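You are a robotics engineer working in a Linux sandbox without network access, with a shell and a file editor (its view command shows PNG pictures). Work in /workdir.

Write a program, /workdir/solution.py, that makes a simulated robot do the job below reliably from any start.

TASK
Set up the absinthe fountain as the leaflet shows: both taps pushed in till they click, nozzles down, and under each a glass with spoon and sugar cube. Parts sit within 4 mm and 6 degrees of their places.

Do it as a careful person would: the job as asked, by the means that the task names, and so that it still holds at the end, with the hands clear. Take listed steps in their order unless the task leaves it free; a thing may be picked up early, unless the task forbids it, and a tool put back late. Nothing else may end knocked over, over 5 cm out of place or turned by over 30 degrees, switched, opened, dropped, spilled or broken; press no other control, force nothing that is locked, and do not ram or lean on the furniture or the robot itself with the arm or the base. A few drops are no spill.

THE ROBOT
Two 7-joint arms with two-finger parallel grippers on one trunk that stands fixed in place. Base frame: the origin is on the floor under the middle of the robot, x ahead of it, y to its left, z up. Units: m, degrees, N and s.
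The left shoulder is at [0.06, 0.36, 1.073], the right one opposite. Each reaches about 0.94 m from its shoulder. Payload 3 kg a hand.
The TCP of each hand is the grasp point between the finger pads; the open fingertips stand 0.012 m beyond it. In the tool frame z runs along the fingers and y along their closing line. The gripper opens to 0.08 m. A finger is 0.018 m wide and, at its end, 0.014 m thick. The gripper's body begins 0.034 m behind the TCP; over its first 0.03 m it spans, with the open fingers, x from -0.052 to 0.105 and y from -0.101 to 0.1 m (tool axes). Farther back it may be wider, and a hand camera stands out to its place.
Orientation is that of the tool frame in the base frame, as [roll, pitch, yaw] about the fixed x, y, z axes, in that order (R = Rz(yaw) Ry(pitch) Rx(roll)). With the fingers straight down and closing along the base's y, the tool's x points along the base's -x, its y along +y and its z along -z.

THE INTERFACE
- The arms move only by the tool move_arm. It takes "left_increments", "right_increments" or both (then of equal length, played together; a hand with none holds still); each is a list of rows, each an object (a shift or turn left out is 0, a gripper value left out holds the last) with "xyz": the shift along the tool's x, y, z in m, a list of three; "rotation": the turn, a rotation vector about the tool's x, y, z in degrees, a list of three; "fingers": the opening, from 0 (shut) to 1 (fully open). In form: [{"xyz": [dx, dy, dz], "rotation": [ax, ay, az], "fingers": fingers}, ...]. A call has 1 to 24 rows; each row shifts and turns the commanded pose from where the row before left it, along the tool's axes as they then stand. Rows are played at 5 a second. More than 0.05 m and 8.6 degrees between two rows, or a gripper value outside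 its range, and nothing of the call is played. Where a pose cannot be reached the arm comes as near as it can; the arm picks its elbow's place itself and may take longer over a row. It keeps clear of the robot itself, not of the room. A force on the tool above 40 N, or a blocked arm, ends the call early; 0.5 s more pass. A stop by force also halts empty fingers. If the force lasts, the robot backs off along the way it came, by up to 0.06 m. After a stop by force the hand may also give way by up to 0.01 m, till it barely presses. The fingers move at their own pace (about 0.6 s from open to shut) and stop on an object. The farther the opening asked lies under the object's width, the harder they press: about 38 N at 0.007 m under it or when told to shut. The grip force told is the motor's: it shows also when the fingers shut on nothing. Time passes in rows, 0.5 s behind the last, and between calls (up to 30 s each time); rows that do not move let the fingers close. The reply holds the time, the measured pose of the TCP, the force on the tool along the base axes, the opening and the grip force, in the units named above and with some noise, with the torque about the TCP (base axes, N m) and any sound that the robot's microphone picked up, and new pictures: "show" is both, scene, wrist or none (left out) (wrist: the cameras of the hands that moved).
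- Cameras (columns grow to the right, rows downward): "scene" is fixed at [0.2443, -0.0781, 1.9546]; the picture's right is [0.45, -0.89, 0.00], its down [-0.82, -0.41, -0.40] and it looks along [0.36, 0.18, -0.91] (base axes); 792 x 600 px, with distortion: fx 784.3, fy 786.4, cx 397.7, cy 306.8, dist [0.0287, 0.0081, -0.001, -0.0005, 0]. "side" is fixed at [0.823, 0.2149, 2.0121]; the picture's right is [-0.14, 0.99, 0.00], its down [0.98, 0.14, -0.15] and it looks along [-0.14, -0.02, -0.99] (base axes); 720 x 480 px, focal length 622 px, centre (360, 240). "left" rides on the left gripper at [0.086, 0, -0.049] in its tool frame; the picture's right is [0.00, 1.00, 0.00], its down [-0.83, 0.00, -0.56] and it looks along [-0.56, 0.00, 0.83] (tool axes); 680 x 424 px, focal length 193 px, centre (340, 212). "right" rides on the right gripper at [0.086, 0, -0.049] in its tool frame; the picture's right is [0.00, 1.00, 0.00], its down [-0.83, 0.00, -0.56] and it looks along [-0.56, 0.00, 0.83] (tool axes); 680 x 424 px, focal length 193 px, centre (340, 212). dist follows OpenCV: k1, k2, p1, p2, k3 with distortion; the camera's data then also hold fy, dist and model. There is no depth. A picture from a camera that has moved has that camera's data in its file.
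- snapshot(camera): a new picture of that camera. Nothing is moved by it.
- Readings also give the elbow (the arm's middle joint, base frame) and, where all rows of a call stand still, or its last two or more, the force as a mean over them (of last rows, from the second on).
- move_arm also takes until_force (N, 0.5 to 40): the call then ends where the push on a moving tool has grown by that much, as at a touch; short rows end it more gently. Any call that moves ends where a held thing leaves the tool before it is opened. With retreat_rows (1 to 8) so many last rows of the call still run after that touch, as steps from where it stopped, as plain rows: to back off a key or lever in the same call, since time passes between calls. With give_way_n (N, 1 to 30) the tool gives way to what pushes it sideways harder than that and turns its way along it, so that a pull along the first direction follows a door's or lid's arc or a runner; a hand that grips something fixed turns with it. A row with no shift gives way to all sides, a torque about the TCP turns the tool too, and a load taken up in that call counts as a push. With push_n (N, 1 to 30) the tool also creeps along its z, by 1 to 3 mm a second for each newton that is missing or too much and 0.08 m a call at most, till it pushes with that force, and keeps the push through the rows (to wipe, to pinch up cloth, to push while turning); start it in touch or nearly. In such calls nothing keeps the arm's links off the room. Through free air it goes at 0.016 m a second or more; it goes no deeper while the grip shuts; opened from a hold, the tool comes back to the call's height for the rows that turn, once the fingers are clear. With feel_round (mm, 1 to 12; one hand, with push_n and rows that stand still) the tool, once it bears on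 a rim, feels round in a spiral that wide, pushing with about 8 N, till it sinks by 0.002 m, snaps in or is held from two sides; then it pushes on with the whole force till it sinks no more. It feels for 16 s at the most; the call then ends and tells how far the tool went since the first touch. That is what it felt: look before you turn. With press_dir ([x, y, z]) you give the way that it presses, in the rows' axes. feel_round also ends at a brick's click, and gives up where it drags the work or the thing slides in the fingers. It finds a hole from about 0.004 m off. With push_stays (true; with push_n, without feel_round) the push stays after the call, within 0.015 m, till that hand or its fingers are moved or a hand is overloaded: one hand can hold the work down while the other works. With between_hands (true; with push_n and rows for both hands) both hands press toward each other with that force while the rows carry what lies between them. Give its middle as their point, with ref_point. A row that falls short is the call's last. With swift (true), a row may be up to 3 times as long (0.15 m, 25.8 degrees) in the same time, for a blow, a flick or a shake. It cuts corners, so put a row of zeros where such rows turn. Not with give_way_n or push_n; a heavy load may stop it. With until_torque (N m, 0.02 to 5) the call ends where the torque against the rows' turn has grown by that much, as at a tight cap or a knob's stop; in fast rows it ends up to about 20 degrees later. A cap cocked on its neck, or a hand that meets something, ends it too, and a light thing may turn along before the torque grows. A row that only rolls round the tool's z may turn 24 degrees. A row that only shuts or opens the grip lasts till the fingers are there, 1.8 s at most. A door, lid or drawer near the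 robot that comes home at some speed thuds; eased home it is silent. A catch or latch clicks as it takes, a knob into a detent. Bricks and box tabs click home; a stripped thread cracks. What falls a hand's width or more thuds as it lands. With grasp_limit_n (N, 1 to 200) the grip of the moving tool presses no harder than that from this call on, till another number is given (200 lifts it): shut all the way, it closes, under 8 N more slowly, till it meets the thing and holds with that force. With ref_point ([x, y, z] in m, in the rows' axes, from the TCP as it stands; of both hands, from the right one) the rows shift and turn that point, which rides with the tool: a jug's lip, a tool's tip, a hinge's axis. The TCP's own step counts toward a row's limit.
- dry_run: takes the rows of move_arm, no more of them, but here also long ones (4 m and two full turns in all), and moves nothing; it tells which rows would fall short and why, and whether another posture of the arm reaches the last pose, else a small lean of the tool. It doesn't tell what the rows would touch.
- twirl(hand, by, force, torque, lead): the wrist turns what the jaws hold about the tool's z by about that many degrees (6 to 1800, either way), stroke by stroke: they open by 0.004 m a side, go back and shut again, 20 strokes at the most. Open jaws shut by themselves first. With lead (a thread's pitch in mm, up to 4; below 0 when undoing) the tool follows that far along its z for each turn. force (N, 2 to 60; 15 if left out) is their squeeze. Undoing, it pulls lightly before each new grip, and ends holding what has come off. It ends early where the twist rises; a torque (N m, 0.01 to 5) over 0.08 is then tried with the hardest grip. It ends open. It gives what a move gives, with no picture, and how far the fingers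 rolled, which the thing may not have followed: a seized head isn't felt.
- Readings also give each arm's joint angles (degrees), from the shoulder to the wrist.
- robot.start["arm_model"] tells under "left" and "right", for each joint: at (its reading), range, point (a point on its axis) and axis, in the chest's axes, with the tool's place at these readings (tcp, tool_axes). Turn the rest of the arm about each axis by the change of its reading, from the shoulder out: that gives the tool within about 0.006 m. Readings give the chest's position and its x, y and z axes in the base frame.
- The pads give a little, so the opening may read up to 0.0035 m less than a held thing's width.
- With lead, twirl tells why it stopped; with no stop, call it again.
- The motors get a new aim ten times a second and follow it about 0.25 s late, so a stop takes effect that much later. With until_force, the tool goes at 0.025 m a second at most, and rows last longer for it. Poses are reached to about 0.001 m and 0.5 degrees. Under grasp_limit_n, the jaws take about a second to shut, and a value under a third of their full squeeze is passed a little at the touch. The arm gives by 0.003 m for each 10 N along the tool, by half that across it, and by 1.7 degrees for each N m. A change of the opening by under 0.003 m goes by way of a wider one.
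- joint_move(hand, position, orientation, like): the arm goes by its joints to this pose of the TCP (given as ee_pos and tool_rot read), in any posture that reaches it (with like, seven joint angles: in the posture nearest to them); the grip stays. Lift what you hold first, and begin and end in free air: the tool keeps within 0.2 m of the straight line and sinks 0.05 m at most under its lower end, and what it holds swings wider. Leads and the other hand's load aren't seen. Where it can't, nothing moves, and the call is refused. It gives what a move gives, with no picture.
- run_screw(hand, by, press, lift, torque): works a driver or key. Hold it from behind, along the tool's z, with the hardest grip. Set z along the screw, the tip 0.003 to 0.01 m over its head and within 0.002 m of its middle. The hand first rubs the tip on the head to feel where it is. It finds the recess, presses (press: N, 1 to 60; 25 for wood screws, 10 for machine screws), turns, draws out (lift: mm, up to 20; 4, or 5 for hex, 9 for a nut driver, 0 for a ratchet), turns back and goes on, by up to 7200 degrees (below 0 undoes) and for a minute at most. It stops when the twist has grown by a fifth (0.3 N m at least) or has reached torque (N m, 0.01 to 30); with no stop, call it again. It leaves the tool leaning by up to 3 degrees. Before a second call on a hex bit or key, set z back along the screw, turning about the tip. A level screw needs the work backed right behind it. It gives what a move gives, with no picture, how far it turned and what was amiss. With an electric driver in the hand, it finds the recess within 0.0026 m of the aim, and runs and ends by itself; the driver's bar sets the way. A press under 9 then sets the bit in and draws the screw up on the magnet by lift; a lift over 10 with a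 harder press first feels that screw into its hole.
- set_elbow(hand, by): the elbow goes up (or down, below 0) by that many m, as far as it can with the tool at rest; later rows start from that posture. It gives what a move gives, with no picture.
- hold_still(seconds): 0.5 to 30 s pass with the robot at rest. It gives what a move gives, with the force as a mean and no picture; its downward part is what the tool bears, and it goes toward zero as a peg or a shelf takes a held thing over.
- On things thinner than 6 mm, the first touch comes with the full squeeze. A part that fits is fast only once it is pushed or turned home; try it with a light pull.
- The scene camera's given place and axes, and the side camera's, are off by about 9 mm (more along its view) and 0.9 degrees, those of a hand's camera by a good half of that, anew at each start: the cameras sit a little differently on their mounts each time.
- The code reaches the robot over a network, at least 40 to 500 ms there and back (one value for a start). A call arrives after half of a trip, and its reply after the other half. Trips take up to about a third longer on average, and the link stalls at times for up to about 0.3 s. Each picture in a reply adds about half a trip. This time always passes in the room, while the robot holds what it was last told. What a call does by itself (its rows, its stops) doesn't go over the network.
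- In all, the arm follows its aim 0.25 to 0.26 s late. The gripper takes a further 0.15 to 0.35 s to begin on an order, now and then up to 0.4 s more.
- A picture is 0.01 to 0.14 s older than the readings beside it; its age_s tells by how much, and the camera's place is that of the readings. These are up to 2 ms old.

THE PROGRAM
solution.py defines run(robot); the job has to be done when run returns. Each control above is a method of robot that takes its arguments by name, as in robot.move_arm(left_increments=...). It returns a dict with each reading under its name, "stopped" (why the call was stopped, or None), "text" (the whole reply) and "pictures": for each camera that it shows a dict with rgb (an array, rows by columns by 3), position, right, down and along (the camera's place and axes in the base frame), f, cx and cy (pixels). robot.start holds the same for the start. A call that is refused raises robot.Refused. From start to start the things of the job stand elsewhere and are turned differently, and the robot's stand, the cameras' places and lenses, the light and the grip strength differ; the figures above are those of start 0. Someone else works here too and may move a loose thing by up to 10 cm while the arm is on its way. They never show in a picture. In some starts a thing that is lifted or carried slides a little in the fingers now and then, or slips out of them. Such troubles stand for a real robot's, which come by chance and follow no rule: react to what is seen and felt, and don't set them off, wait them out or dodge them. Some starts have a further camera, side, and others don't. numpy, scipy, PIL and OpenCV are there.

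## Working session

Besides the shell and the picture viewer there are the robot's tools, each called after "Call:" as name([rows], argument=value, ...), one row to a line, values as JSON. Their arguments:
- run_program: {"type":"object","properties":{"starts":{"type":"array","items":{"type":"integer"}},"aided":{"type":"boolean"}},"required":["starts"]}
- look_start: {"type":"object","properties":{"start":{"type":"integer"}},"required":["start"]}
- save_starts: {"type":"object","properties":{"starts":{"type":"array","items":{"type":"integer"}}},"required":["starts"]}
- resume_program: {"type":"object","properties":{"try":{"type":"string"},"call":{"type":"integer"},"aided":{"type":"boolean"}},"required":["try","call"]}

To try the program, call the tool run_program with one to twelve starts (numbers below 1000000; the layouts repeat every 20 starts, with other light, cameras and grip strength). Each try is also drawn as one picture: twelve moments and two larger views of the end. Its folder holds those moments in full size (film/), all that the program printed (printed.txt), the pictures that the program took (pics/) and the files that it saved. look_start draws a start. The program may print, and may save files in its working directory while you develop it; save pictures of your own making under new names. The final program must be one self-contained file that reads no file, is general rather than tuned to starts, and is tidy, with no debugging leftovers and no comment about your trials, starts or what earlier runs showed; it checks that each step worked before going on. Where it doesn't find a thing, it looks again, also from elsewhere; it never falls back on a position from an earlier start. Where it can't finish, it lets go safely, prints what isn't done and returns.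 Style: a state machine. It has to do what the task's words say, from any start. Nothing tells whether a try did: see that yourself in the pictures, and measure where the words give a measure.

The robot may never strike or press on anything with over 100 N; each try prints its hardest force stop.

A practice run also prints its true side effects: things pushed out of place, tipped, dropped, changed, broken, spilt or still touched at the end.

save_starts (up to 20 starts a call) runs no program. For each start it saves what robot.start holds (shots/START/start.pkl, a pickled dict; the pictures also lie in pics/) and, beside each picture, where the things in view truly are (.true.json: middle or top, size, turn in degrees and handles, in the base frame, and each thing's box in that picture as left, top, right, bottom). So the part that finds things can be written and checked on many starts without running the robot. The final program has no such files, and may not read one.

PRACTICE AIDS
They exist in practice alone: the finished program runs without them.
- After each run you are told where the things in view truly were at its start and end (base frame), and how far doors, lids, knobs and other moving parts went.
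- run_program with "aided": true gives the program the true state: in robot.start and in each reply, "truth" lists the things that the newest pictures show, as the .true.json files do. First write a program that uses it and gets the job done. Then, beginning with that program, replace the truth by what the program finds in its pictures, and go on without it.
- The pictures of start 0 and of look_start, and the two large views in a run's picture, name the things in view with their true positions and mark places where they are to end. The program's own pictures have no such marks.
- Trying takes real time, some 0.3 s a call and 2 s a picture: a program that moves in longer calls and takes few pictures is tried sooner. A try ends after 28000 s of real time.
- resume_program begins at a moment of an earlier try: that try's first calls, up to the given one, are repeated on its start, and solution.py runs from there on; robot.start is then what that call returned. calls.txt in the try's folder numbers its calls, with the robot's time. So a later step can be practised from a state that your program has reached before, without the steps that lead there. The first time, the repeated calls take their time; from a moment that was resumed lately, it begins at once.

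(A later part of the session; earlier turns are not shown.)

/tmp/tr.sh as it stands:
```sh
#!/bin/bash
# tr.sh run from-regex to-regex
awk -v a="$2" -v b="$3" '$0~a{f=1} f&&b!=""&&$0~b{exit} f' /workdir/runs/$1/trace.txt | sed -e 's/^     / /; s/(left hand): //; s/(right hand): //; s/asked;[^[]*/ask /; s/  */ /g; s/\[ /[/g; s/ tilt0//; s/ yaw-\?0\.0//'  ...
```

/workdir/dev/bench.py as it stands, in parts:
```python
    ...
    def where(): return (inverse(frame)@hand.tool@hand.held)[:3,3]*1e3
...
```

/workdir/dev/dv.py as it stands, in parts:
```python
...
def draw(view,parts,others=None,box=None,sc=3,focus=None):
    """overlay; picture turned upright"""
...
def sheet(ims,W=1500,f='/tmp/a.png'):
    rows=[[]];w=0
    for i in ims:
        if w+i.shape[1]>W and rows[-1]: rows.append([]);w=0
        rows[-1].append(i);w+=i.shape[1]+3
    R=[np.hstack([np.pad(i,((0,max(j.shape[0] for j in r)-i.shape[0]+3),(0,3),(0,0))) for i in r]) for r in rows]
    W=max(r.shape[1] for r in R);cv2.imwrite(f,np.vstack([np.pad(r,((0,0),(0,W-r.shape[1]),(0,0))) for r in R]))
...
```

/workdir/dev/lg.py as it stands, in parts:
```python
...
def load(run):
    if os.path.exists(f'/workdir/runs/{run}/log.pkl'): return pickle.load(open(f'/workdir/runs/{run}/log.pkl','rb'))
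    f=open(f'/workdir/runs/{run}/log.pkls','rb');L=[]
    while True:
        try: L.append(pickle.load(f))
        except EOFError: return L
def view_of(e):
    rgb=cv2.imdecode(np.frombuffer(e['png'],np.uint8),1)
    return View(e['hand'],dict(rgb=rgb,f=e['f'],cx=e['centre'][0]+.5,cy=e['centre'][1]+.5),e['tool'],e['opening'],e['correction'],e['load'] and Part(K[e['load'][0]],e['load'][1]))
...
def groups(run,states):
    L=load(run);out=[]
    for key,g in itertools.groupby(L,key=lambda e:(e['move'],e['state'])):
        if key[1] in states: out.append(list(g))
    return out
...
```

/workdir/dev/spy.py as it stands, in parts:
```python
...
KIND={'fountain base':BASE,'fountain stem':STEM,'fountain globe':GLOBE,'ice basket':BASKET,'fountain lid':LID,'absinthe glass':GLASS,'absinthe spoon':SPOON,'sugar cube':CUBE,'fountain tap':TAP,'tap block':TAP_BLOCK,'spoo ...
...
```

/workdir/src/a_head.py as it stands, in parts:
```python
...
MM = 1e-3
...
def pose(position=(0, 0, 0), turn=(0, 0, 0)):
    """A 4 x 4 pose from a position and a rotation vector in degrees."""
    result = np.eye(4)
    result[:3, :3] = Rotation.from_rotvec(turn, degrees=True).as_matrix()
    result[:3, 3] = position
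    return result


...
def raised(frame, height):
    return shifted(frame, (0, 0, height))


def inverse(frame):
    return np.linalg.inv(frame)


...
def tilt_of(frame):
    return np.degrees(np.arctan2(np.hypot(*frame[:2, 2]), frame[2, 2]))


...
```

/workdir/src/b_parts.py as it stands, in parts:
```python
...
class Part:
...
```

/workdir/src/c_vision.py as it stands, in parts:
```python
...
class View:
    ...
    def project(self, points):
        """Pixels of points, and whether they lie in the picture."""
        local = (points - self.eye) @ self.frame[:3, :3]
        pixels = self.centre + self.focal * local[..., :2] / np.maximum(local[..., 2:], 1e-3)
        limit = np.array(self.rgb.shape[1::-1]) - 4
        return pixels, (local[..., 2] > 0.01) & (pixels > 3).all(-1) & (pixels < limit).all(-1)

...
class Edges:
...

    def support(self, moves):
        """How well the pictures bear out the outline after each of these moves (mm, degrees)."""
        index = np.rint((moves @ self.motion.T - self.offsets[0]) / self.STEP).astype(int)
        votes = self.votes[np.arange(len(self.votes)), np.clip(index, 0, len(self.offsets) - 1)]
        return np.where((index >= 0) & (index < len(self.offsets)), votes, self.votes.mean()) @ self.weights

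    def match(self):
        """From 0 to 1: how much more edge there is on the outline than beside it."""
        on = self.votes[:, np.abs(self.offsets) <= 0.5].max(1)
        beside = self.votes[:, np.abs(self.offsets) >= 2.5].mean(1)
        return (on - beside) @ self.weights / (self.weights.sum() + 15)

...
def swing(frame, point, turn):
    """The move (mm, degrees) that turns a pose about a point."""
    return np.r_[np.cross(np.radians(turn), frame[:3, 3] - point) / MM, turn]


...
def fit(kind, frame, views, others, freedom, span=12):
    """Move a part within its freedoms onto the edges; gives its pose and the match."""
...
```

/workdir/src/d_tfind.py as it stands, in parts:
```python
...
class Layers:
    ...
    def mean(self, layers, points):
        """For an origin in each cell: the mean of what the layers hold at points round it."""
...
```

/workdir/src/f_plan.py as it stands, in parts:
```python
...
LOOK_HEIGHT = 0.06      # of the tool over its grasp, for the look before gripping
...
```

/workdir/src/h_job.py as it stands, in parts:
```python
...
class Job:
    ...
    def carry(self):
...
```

```bash
cd /workdir; /tmp/tr.sh 026_start5 'DROP globe' '^5 '; echo; /tmp/tr.sh 026_start12 'DROP glass' '^10 '; echo; /tmp/tr.sh 026_start16 'DROP stem' '^4 '; echo;  /tmp/tr.sh 026_start1 'DROP basket' '^8 '; cat dev/lg.py
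```

```text
 DROP globe 26 35 [792.9 151.4 896.2] call 83
 recover 85
 search 88
 measure base 3 m0.31 d [-0.4 -0. 0. ] -0.3 err[0.7 0.3 0.4] yaw-0.2
3 ~globe@0.89,0.13>0.58,-0.15:L47(80>14)5.2 call 97 t192 cpu9
 measure globe 2 m0.28 d [-0.8 -0. 1.1] -0.2 err[12.6 -66.2 62.1] yaw-0.3 tilt88
 held globe w57.8 err[12. -66.1 63.3] yaw-0.3 tilt88
 held globe w57.6 err[-17.7 -4.9 16.4] yaw-0.7 tilt21
 stop 122 row 11 ask [] [0.3 0.3 -2.5]
 lower 1.8
 measure globe 2 m0.04 d [0. 0. 0.] 0.0 err[-42.5 -9.5 0.4] yaw-5.7
 measure globe 5 m0.05 d [0. 0. 0.] 0.0 err[-42.5 -9.5 0.4] yaw-5.7
 search 139
 measure dish 3 m0.32 d [1.7 0.4 0. ] 0.0 err[1.5 -0.1 0.4] yaw0.1
 measure spoon rest 3 m0.21 d [-2. 0.2 0. ] -0.8 err[-1.3 -0. 0.4] yaw-0.9
4 globe@0.62,-0.14>0.75,0.11:L0(-99>-136)1.9 call 147 t304 cpu4
 measure globe 2 m0.31 d [0.5 0.2 0. ] -0.5 err[0.5 0.1 0.4] yaw0.1
 held globe w58.1 err[0.3 0.2 0.4]
 held globe w58.1 err[0.1 -0.2 0.3] yaw-0.5
 held globe w58.1 err[0.3 -0.1 0.6] yaw-0.5
 measure stem 2 m0.32 d [-0.5 -0.3 0. ] 0.0 err[0.2 -0.5 0.4] yaw-0.7
 stop 176 row 23 ask [] [0. -0.2 -2. ]
 lower -0.1
 measure globe 2 m0.30 d [-0.2 -0.6 0. ] 0.1 err[0. -0.1 0.4] yaw-0.6

 DROP glass 18 55 [646.7 133.3 823.7] call 292
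 recover 294
 search 297
 measure tap block 3 m0.54 d [-0.8 -0.2 0. ] -0.4 err[-0. 0.3 0.2] yaw0.2
 measure tap 3 m0.46 d [-0.9 0.2 0. ] -2.2 err[-0.1 0.1 0.2] yaw-1.4 tilt90
 measure tap 3 m0.42 d [-1.3 0.6 0. ] 1.1 err[0.3 0.7 0.2] yaw0.6 tilt90
 measure spoon 3 m0.47 d [0.1 -3.2 0. ] -0.4 err[-0.2 1.2 0.2] yaw0.4
 measure cube 3 m0.52 d [0.1 0.2 0. ] 0.1 err[0.1 0.2 0.2] yaw-0.8
 measure cube 3 m0.49 d [-0.3 0.7 0. ] 0.2 err[0. 0.4 0.2] yaw1.2
8 ~glass@0.70,0.17>0.58,0.07:L19(134>-171)3.6 call 306 t587 cpu15
 measure glass 2 m0.35 d [-0.5 -1.6 0.8] 0.5 err[-32.9 36.4 42.3] tilt88
 held glass w59.5 err[-32.5 36.8 42.4] tilt88
 held glass w59.5 err[-24.2 -5. 7.4] tilt30
 slide 14.3 mm 6.5 deg err[-10.1 -2.7 7.5] tilt30
 stop 336 row 11 ask [] [-0.6 -0.2 -0.2]
 lower 2.0
 measure glass 2 m0.03 d [0. 0. 0.] 0.0 err[-35.5 -7. 0.2]
 measure glass 5 m0.04 d [0. 0. 0.] 0.0 err[-35.5 -7. 0.2]
 search 354
 measure tap 3 m0.45 d [-0.4 -0.4 0. ] -1.9 err[-0.1 0.4 0.2] yaw-1.3 tilt90
 measure spoon 3 m0.57 d [0.5 -0.7 0. ] -0.2 err[0.2 0.4 0.2] yaw0.2
 measure spoon rest 3 m0.26 d [-1.1 -1.4 0. ] -0.9 err[-0.6 5.5 0.2] yaw-0.3
 measure cube 3 m0.52 d [-0.2 -0.5 0. ] 0.0 err[-0.1 -0.3 0.2] yaw-0.7
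 measure cube 3 m0.15 d [0. 0. 0.] 0.0 err[0. 0.4 0.2] yaw1.2
9 left glass@0.62,0.08>0.80,0.38:L36(-60>-66)2.9 call 366 t712 cpu7
 measure glass 2 m0.33 d [0.2 0.5 0. ] 0.0 err[-0. 0.7 0.2]
 held glass w59.2 err[0.2 0.8 0.2]
 held glass w59.2 err[-0.1 0.3 0.6]
 held glass w59.2 err[-0.4 0.6 0.8]
 measure base 2 m0.37 d [-0.4 -0.4 0. ] 0.1 err[0.3 -1.3 0.2] yaw0.5
 stop 399 row 12 ask [] [0. 1.1 0.9]
 lower 0.2
 measure glass 2 m0.36 d [0.8 -0.6 0. ] 0.0 err[0.4 0.7 0.2]

 DROP stem 13 27 [795.4 259.3 786.9] call 57
 recover 59
 search 62
 measure basket 3 m0.46 d [-0.3 -0.3 0. ] 0.0 err[-0.5 -1.1 -0.2]
2 ~stem@0.80,0.28>0.67,0.16:L18(-96>-96)3.1 call 69 t146 cpu8
 measure stem 2 m0.43 d [-0.3 1. -0.2] 3.9 err[-8.2 -71.6 35.2] yaw10.9 tilt93
 held stem w39.7 err[-6.7 -71.8 36.2] yaw9.2 tilt93
 held stem w39.5 err[-2. -16.2 2.3] tilt19
 stop 96 row 11 ask [] [0.4 -0.3 -0.5]
 lower 2.8
 measure stem 2 m0.07 d [0. 0. 0.] 0.0 err[-1.5 -40. -0.2] yaw2.3
 measure stem 5 m0.07 d [0. 0. 0.] 0.0 err[-1.5 -40. -0.2] yaw2.3
 search 114
 measure base 3 m0.33 d [0.7 -0.7 0. ] 0.1 err[0.9 -0.7 -0.2] yaw0.4
 measure tap block 3 m0.43 d [0. -0.5 0. ] 0.0 err[0.6 -0.2 -0.2] yaw-0.2
 measure globe 3 m0.27 d [0.1 -0.2 0. ] -0.5 err[-0.1 -1.2 -0.2] yaw-7.1
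 measure tap 3 m0.35 d [-0.5 0.9 0. ] 2.2 err[0.2 0.3 -0.2] yaw1.3 tilt90
3 stem@0.67,0.20>0.78,0.09:L0(171>174)1.6 call 123 t263 cpu4
 measure stem 2 m0.46 d [0.3 0.8 0. ] 1.4 err[0.5 0.6 -0.2] yaw0.1
 held stem w21.9 err[0.4 -0.9 -0.2]
 held stem w21.9 err[0.9 0.1 0.4] yaw0.5
 held stem w21.9 err[1.2 -0.7 0. ] yaw0.6
 measure base 2 m0.35 d [-1.4 1.2 0. ] -0.1 err[-0.5 0.4 -0.2] yaw0.3
 stop 153 row 24 ask [] [0.3 -1. -2.8]
 lower 0.0
 measure stem 2 m0.46 d [0.7 0.4 0. ] -0.1 err[0.2 0.9 -0.2] yaw-0.8

 DROP basket 14 42 [744.8 292.4 765.4] call 160
 recover 162
 search 165
5 basket@0.74,0.29>0.77,0.10:L12(-0>-0)2.1 call 173 t295 cpu2
 measure basket 2 m0.53 d [-0.2 -0.1 0. ] 0.0 err[-0.4 0.2 0.8]
 SETBACK grip the basket is not in the fingers
 recover 188
6 basket@0.74,0.29>0.77,0.10:L12(30>30)2.1 call 191 t329 cpu2
 measure basket 2 m0.02 d [0. 0. 0.] 0.0 err[68.6 -14.8 0.8]
 search 198
7 basket@0.68,0.31>0.77,0.10:L12(-15>-15)2.1 call 207 t354 cpu3
 measure basket 2 m0.57 d [-0.3 0.4 0. ] 0.0 err[-0.2 0.5 0.8]
 held basket w56.9 err[-0.4 -0.3 0.8]
 held basket w56.9 err[-0.5 0.1 1.2]
 held basket w56.9 err[-0.3 0.4 1.3]
 measure globe 2 m0.37 d [0.1 -0.1 0. ] 0.4 err[0.4 -0. 0.8]
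 stop 238 row 3 ask [] [-0.5 0.5 -0.4]
 lower 0.0
 measure basket 2 m0.54 d [0.4 -0.3 0. ] 0.0 err[-0.2 -0.4 0.8]
exec(open('/workdir/dev/dv.py').read())
K={k.name:k for k in KIND.values()}
def load(run):
    if os.path.exists(f'/workdir/runs/{run}/log.pkl'): return pickle.load(open(f'/workdir/runs/{run}/log.pkl','rb'))
    f=open(f'/workdir/runs/{run}/log.pkls','rb');L=[]
    while True:
        try: L.append(pickle.load(f))
        except EOFError: return L
def view_of(e):
    rgb=cv2.imdecode(np.frombuffer(e['png'],np.uint8),1)
    return View(e['hand'],dict(rgb=rgb,f=e['f'],cx=e['centre'][0]+.5,cy=e['centre'][1]+.5),e['tool'],e['opening'],e['correction'],e['load'] and Part(K[e['load'][0]],e['load'][1]))
def parts_of(e): return [Part(K[n],f,p) for n,f,p in e['parts']]
def true_parts(e): return [from_truth(t) for t in e['truth'] if t['name'] in KIND and 'size' in t]
def nearest_true(e,kind,frame):
    T=[p for p in true_parts(e) if p.kind is kind]
    return min(T,key=lambda p:gap(p.frame,frame)[0]) if T else None
def groups(run,states):
    L=load(run);out=[]
    for key,g in itertools.groupby(L,key=lambda e:(e['move'],e['state'])):
        if key[1] in states: out.append(list(g))
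    return out
def error(kind,frame,true):
    a=wrap(yaw_of(frame)-yaw_of(true.frame),kind.period) if kind.period else 0
    return np.r_[(frame[:3,3]-true.position)*1e3,a]
RUNS=[f'022_start{s}' for s in (0,3,4,6,7,9)]
def room_in(run):
    import re
    s=open(f'/workdir/runs/{run}/trace.txt').read();s=s[s.index('Room('):];s=s[:s.index(']]))')+4]
    return eval(s.replace('array(','np.array(').replace('np.np.','np.'))
HOST={'stem':'base','globe':'stem','basket':'globe','lid':'basket','glass':'base','spoon':'glass','cube':'spoon','tap':'globe'}
def cases(kindname,runs=None):
    out=[]
    for run in runs or RUNS:
        for g in groups(run,('look','aim','check')):
            e=g[0]
            if e['state']=='aim':
                if not e['step'] or HOST.get(e['part'][0])!=kindname: continue
                fr=min([f for n,f,p in e['parts'] if n==kindname],key=lambda f:gap(f,e['load'][1])[0])
            elif e['part'][0]==kindname: fr=e['part'][1]
            else: continue
            t=nearest_true(e,K[kindname],fr)
            if t is None or gap(t.frame,fr)[0]>.012: continue
            out.append((run[-2:]+e['state'][0]+str(e['move']),g,fr,t.frame))
    return out
def evaluate(C,kind,label='',show=1.8):
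    E={};bad=[]
    for name,g,fr,t in C:
        others=[Part(kind if n==kind.name else K[n],f) for n,f,p in g[0]['parts'] if gap(f,fr)[0]>1e-6]
        s,tt={'look':(5,10),'aim':(3,3),'check':(4,6)}[g[0]['state']]
        f,m=fit(kind,fr,[view_of(e) for e in g],others,level_freedom(kind,s,tt))
        e=error(kind,f,Part(kind,t));E.setdefault(g[0]['state'],[]).append(np.r_[np.hypot(*e[:2]),abs(e[3]),m])
        if np.hypot(*e[:2])>show: bad.append('%s:%.1f'%(name,np.hypot(*e[:2])))
    print(label,kind.name,*['%s n%d rms%.2f max%.1f yaw%.1f m%.2f/%.2f |'%(s,len(v),np.sqrt(np.mean(np.array(v)[:,0]**2)),np.max(np.array(v)[:,0]),np.max(np.array(v)[:,1]),np.mean(np.array(v)[:,2]),np.min(np.array(v)[:,2])) for s,v in E.items()],*bad,flush=True)
```

```bash
cd /workdir; export OMP_NUM_THREADS=1 OPENBLAS_NUM_THREADS=1; /tmp/tr.sh 026_start10 'DROP spoon' 'XX'; /tmp/tr.sh 026_start14 'DROP spoon' '^12 ';  /tmp/tr.sh 026_start8 'DROP spoon' '^10 '
cat > /tmp/v.py <<'E'
exec(open('/workdir/dev/lg.py').read())
ims=[]
def crop(e,pt,r=70,sc=2.6):
    v=view_of(e);uv,_=v.project(np.array([pt]));u,w=uv[0].astype(int)
    x0,y0=np.clip(u-r,0,680-2*r),np.clip(w-r,0,424-2*r)
    im=cv2.resize(v.rgb[y0:y0+2*r,x0:x0+2*r,::-1].copy(),None,fx=sc,fy=sc,interpolation=cv2.INTER_CUBIC)
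    return (255*(im/255.)**.75).astype(np.uint8)[::-1,::-1].copy()
for run,mv,pt in (('026_start10',9,(.644,.057,.756)),('026_start14',9,(.65,.1,.76)),('026_start14',11,(.716,.1,.76))):
    g=[g for g in groups(run,('search',)) if g[0]['move']==mv][0]
    for e in g[:3]: ims.append(crop(e,pt,85,2.6))
    print([ (t['centre'],t['size'],t['yaw'],t['tilt'],t['foot_top_z']) for t in g[2]['truth'] if t['name']=='absinthe spoon'])
sheet(ims,1400)
E
python /tmp/v.py
```

```text
 DROP spoon 5 37 [674.3 60.6 805.1] call 346
 recover 348
 search 351
 measure tap block 3 m0.52 d [-0.3 0.5 0. ] 0.2 err[0.1 -0. -0.1] yaw0.1
 measure tap 3 m0.37 d [-0.7 0.4 0. ] -1.0 err[-0.7 -0.1 -0.1] yaw-2.4 tilt90
 measure tap 3 m0.43 d [-0. 0.3 0. ] -0.7 err[0.2 -0.1 -0.1] yaw-1.5 tilt90
 measure spoon 3 m0.51 d [0.1 0.1 0. ] -0.3 err[0. 0.1 -0.1] yaw0.3
 measure spoon rest 3 m0.33 d [0.1 -0.7 0. ] 0.0 err[0.2 0. -0.1] yaw0.3
 measure cube 3 m0.42 d [-0.2 0.3 0. ] -1.3 err[-0.1 0.6 -0.1] yaw-0.7
 finish 391
cpu 206.582200946 calls 393 wall 1285.909973859787 MB 1167 t 855.7
 DROP spoon 14 38 [673.9 101.1 801.4] call 338
 recover 340
 search 343
 measure base 3 m0.37 d [0.4 0.5 0. ] 0.7 err[0.5 -0.3 0.5] yaw0.5
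 measure tap block 3 m0.50 d [-0.4 0.3 0. ] -0.1 err[-0.5 0.8 0.5] yaw-0.5
 measure tap 3 m0.43 d [-0.3 0.3 0. ] -0.5 err[0.1 0.4 0.5] yaw-1.7 tilt90
10 ~spoon@0.68,0.10>0.68,-0.03:R14(-0>0)4.3 call 353 t600 cpu6
 measure spoon 2 m0.61 d [-0.4 0.6 0.8] -0.0 err[0.4 0.4 14.4] tilt7
 stop 371 row 1 the held thing left the tool; the comman [] [0.2 -0.3 -0.5]
 SETBACK grip the spoon is not in the fingers
 recover 371
11 ~spoon@0.68,0.10>0.68,-0.03:R7(0>0)4.4 call 374 t649 cpu7
 measure spoon 2 m0.03 d [0. 0. 0.] 0.0 err[-68.6 0.4 4.4] tilt10
 search 380
 measure base 3 m0.33 d [0. 0.2 0. ] -0.0 err[0.5 -0.1 0.5] yaw0.4
 measure tap block 3 m0.49 d [-0.1 -0. 0. ] -0.0 err[-0.7 0.8 0.5] yaw-0.5
 measure tap 3 m0.42 d [0.1 0. 0. ] -0.3 err[0.2 0.4 0.5] yaw-2.0 tilt90
 DROP spoon 34 40 [654.5 205.6 869.7] call 308
 recover 310
 search 313
 measure base 3 m0.33 d [1.2 0.2 0. ] 0.1 err[1.7 -0.4 0.6] yaw-0.3
 measure tap block 3 m0.45 d [-0.3 0.2 0. ] -0.1 err[-0.5 -0.3 0.6] yaw0.1
 measure tap 3 m0.35 d [-0.4 0.7 0. ] 1.2 err[0.2 0.3 0.6] yaw0.4 tilt90
 measure tap 3 m0.41 d [-0.7 1.1 0. ] 1.6 err[-0.7 1. 0.6] yaw1.5 tilt90
9 ~spoon@0.66,0.20>0.65,-0.10:L12(-2>-1)3.5 call 323 t637 cpu8
 measure spoon 2 m0.58 d [-0.4 -0.2 0.7] 0.3 err[-2.4 -0.4 17.9] yaw-0.4 tilt20
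 held spoon w8.8 err[-2.4 -0.5 17.9] yaw-0.4 tilt20
 held spoon w8.8 err[-0.9 0.3 1.6] yaw-0.2 tilt1
 stop 343 row 14 ask [] [0.1 -0.9 0. ]
 lower 1.3
 measure spoon 2 m0.57 d [1.3 0.4 0. ] 0.2 err[0.3 -0.3 0.6] yaw-0.3
[([0.644, 0.057, 0.756], [0.148, 0.035, 0.002], -170.0, 76, [0.736, 0.776]), ([0.643, -0.047, 0.758], [0.148, 0.035, 0.002], -178.0, 0, [0.757, 0.759])]
[([0.647, 0.101, 0.751], [0.148, 0.035, 0.002], -180.0, 7, [0.74, 0.761]), ([0.649, -0.093, 0.758], [0.148, 0.035, 0.002], -180.0, 0, [0.757, 0.759])]
[([0.716, 0.101, 0.759], [0.148, 0.035, 0.002], 180.0, 10, [0.75, 0.768]), ([0.649, -0.093, 0.758], [0.148, 0.035, 0.002], -180.0, 0, [0.757, 0.759])]
```

View /tmp/a.png

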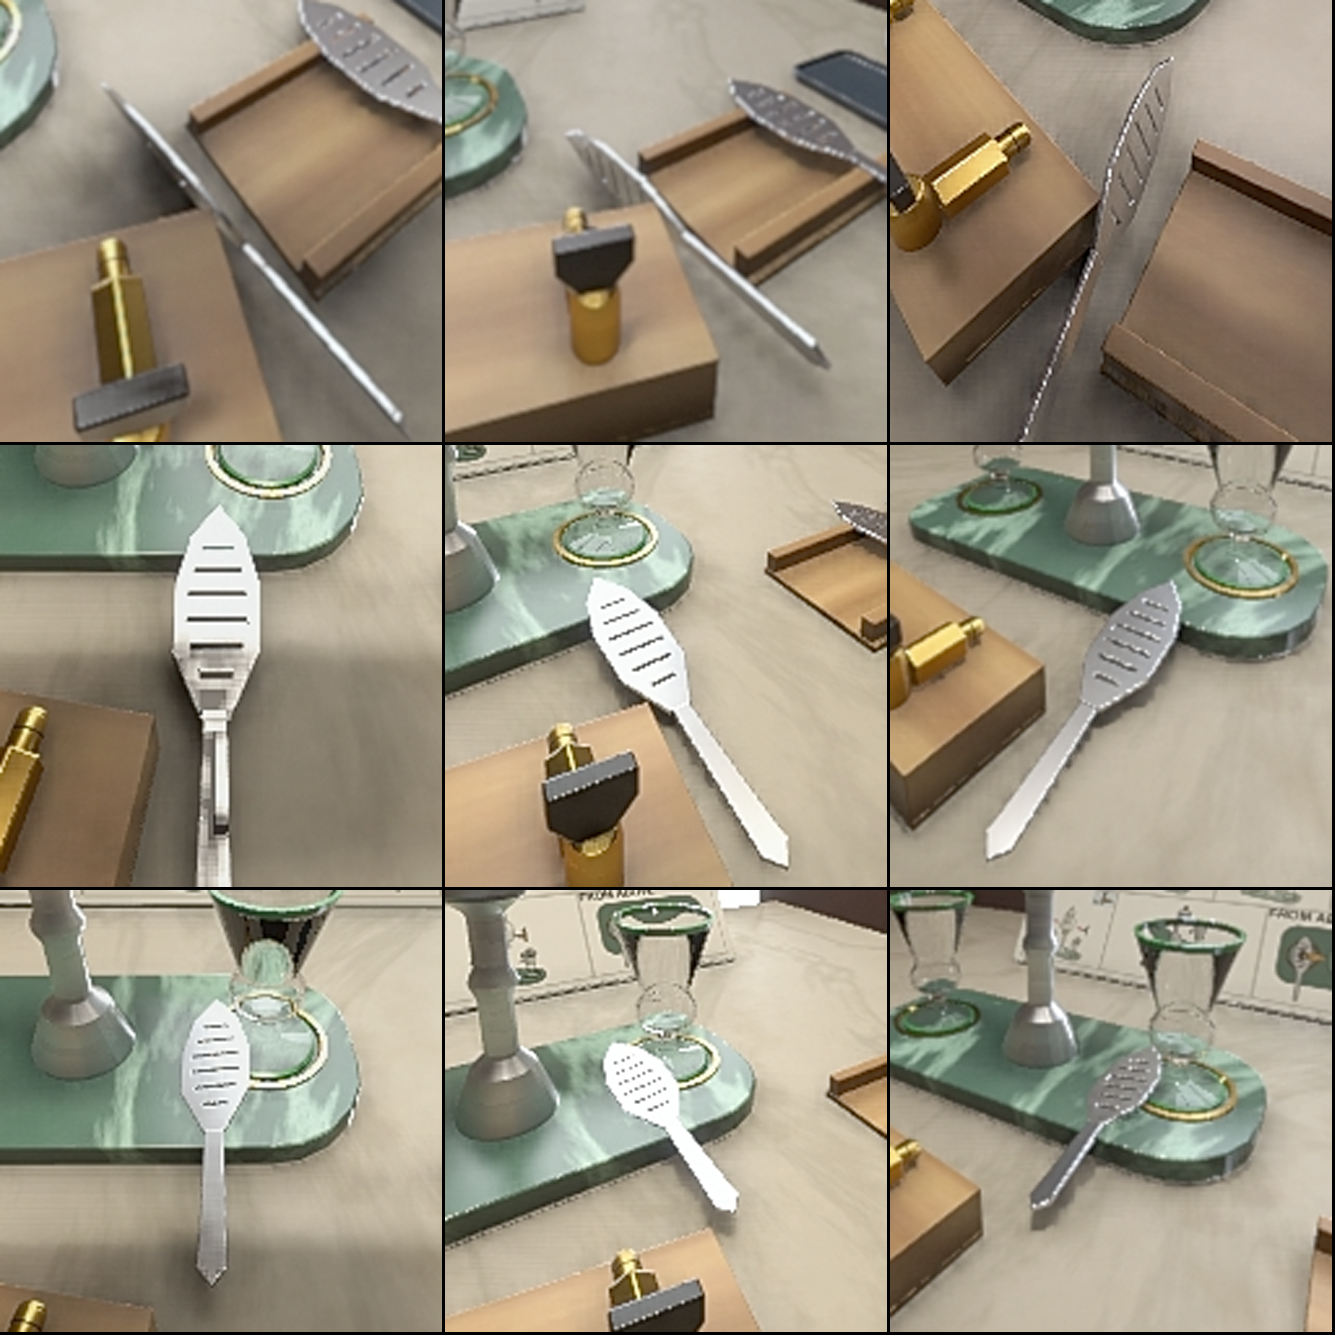

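```bash
cd /workdir; export OMP_NUM_THREADS=1 OPENBLAS_NUM_THREADS=1; sed -n '363,375p' runs/026_start14/calls.txt | cut -c1-330; cat > /tmp/v.py <<'E'
exec(open('/workdir/dev/lg.py').read())
for run,mv in (('026_start14',10),('026_start8',9)):
  g=[g for g in groups(run,('look',)) if g[0]['move']==mv][0]
  e=g[0];fr=e['part'][1]
  print((inverse(fr)@raised(e['tool'],-LOOK_HEIGHT))[:3,3]*1e3,e['opening'],tilt_of(fr),fr[:3,3])
E
python /tmp/v.py; ls runs/026_start14/ runs/026_start14/film | head -40
```

```text
363 635.5 s move_arm
364 636.2 s move_arm
365 637.0 s move_arm
366 639.5 s move_arm
367 640.3 s move_arm
368 641.0 s move_arm
369 641.8 s move_arm
370 642.5 s move_arm
371 644.1 s move_arm
372 645.7 s hold_still
373 647.0 s move_arm
374 648.6 s move_arm
375 656.8 s move_arm
[-5.13  0.35 13.51] 0.0425 7.194679192831217 [0.68 0.1  0.75]
[-71.86  -0.06   5.28] 0.0281 21.13102254531651 [0.66 0.2  0.77]
runs/026_start14/:
calls.txt
film
film.png
log.pkls
pics
printed.txt
room.pkl
solution.py
trace.txt

runs/026_start14/film:
00_0s.png
01_24s.png
02_48s.png
03_101s.png
04_132s.png
05_164s.png
06_255s.png
07_318s.png
08_394s.png
09_487s.png
10_625s.png
11_780s.png
```

```bash
cd /workdir; export OMP_NUM_THREADS=1 OPENBLAS_NUM_THREADS=1
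python - <<'E'
p='src/c_vision.py';s=open(p).read()
old=s[s.index("    def support(self, moves):"):s.index("    def match(self):")]
new='''    def support(self, moves):
        """How well the pictures bear out the outline after each of these moves (mm, degrees)."""
        if len(moves) > 500:
            return np.concatenate([self.support(some) for some in np.array_split(moves, len(moves) // 400 + 1)])
        index = np.rint((moves @ self.motion.T - self.offsets[0]) / self.STEP).astype(int)
        votes = self.votes[np.arange(len(self.votes)), np.clip(index, 0, len(self.offsets) - 1)]
        return np.where((index >= 0) & (index < len(self.offsets)), votes, self.votes.mean()) @ self.weights

'''
s=s.replace(old,new);open(p,'w').write(s)
E
cat > /tmp/v.py <<'E'
exec(open('/workdir/dev/lg.py').read())
ims=[]
def swung(view):
    kind,tool=view.load.kind,view.tool
    freedom=np.array([np.r_[3*tool[:3,0],0,0,0],np.r_[3*tool[:3,2],0,0,0]])
    out=[]
    for a in range(-72,73,4):
        fr=tool@pose((0,0,4*MM),(0,a,0))@pose((0,0,-4*MM))@inverse(tool)@view.load.frame
        f,m=fit(kind,fr,[view],[],np.vstack([freedom,swing(fr,tool[:3,3],2*tool[:3,1])]))
        out.append((m,a,f))
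    return out
for run,mv in (('026_start5',3),('026_start12',8),('026_start13',7),('026_start16',2),('026_start16',6),('026_start8',9)):
  g=[g for g in groups(run,('aim',)) if g[0]['move']==mv][0]
  e=g[0];v=view_of(e);o=swung(v);m,a,f=max(o,key=lambda x:x[0])
  T=min([t for t in e['truth'] if KIND.get(t['name']) is v.load.kind],key=lambda t:np.linalg.norm(np.array(t['centre'])-f[:3,3]))
  print(run,v.load.kind.name,'best',a,'%.2f'%m,'tilt %.0f'%tilt_of(f),'true',T['tilt'],(carry(f,v.load.kind.middle)-T['centre'])*1e3,' '.join('%.0f'%(100*x[0]) for x in o))
  ims.append(draw(v,[Part(v.load.kind,f)],box=(170,0,510,424),sc=1.3))
sheet(ims,1400)
E
python /tmp/v.py
```

```text
026_start5 globe best -16 0.23 tilt 14 true 21 [ 1.34  1.07 -2.68] 6 6 8 6 8 9 9 7 11 12 13 11 13 18 23 21 14 11 11 11 10 12 9 11 4 4 10 8 12 10 5 3 4 3 6 5 4
026_start12 glass best 16 0.37 tilt 6 true 30 [-15.38  -4.04  -3.16] 13 9 10 11 9 8 8 10 10 12 11 12 11 16 16 18 19 29 34 37 37 37 37 33 34 34 34 34 33 28 17 17 11 11 10 11 13
026_start13 glass best -24 0.28 tilt 23 true 22 [-2.79  0.3   0.23] 15 14 15 15 17 17 19 19 18 22 22 22 28 27 18 20 16 12 11 9 9 8 8 7 6 6 5 6 7 8 10 9 12 11 10 11 11
026_start16 stem best 16 0.41 tilt 18 true 19 [0.14 0.05 0.27] 5 8 6 11 6 7 11 13 13 11 11 16 14 15 15 16 20 25 27 24 25 32 41 41 33 33 33 32 30 22 20 18 18 15 16 15 11
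026_start16 basket best 0 0.61 tilt 1 true 1 [-0.46 -0.91  0.56] 6 5 6 7 8 8 11 11 10 16 19 22 24 24 32 40 57 57 61 60 60 60 54 50 45 45 44 34 34 23 23 27 27 26 19 20 16
026_start8 spoon best 8 0.34 tilt 6 true 1 [-4.74  0.48 -3.19] 1 2 1 2 4 4 4 4 5 4 10 10 12 15 21 21 25 28 28 34 34 29 10 4 4 5 9 13 5 8 8 7 5 3 4 4 3
```

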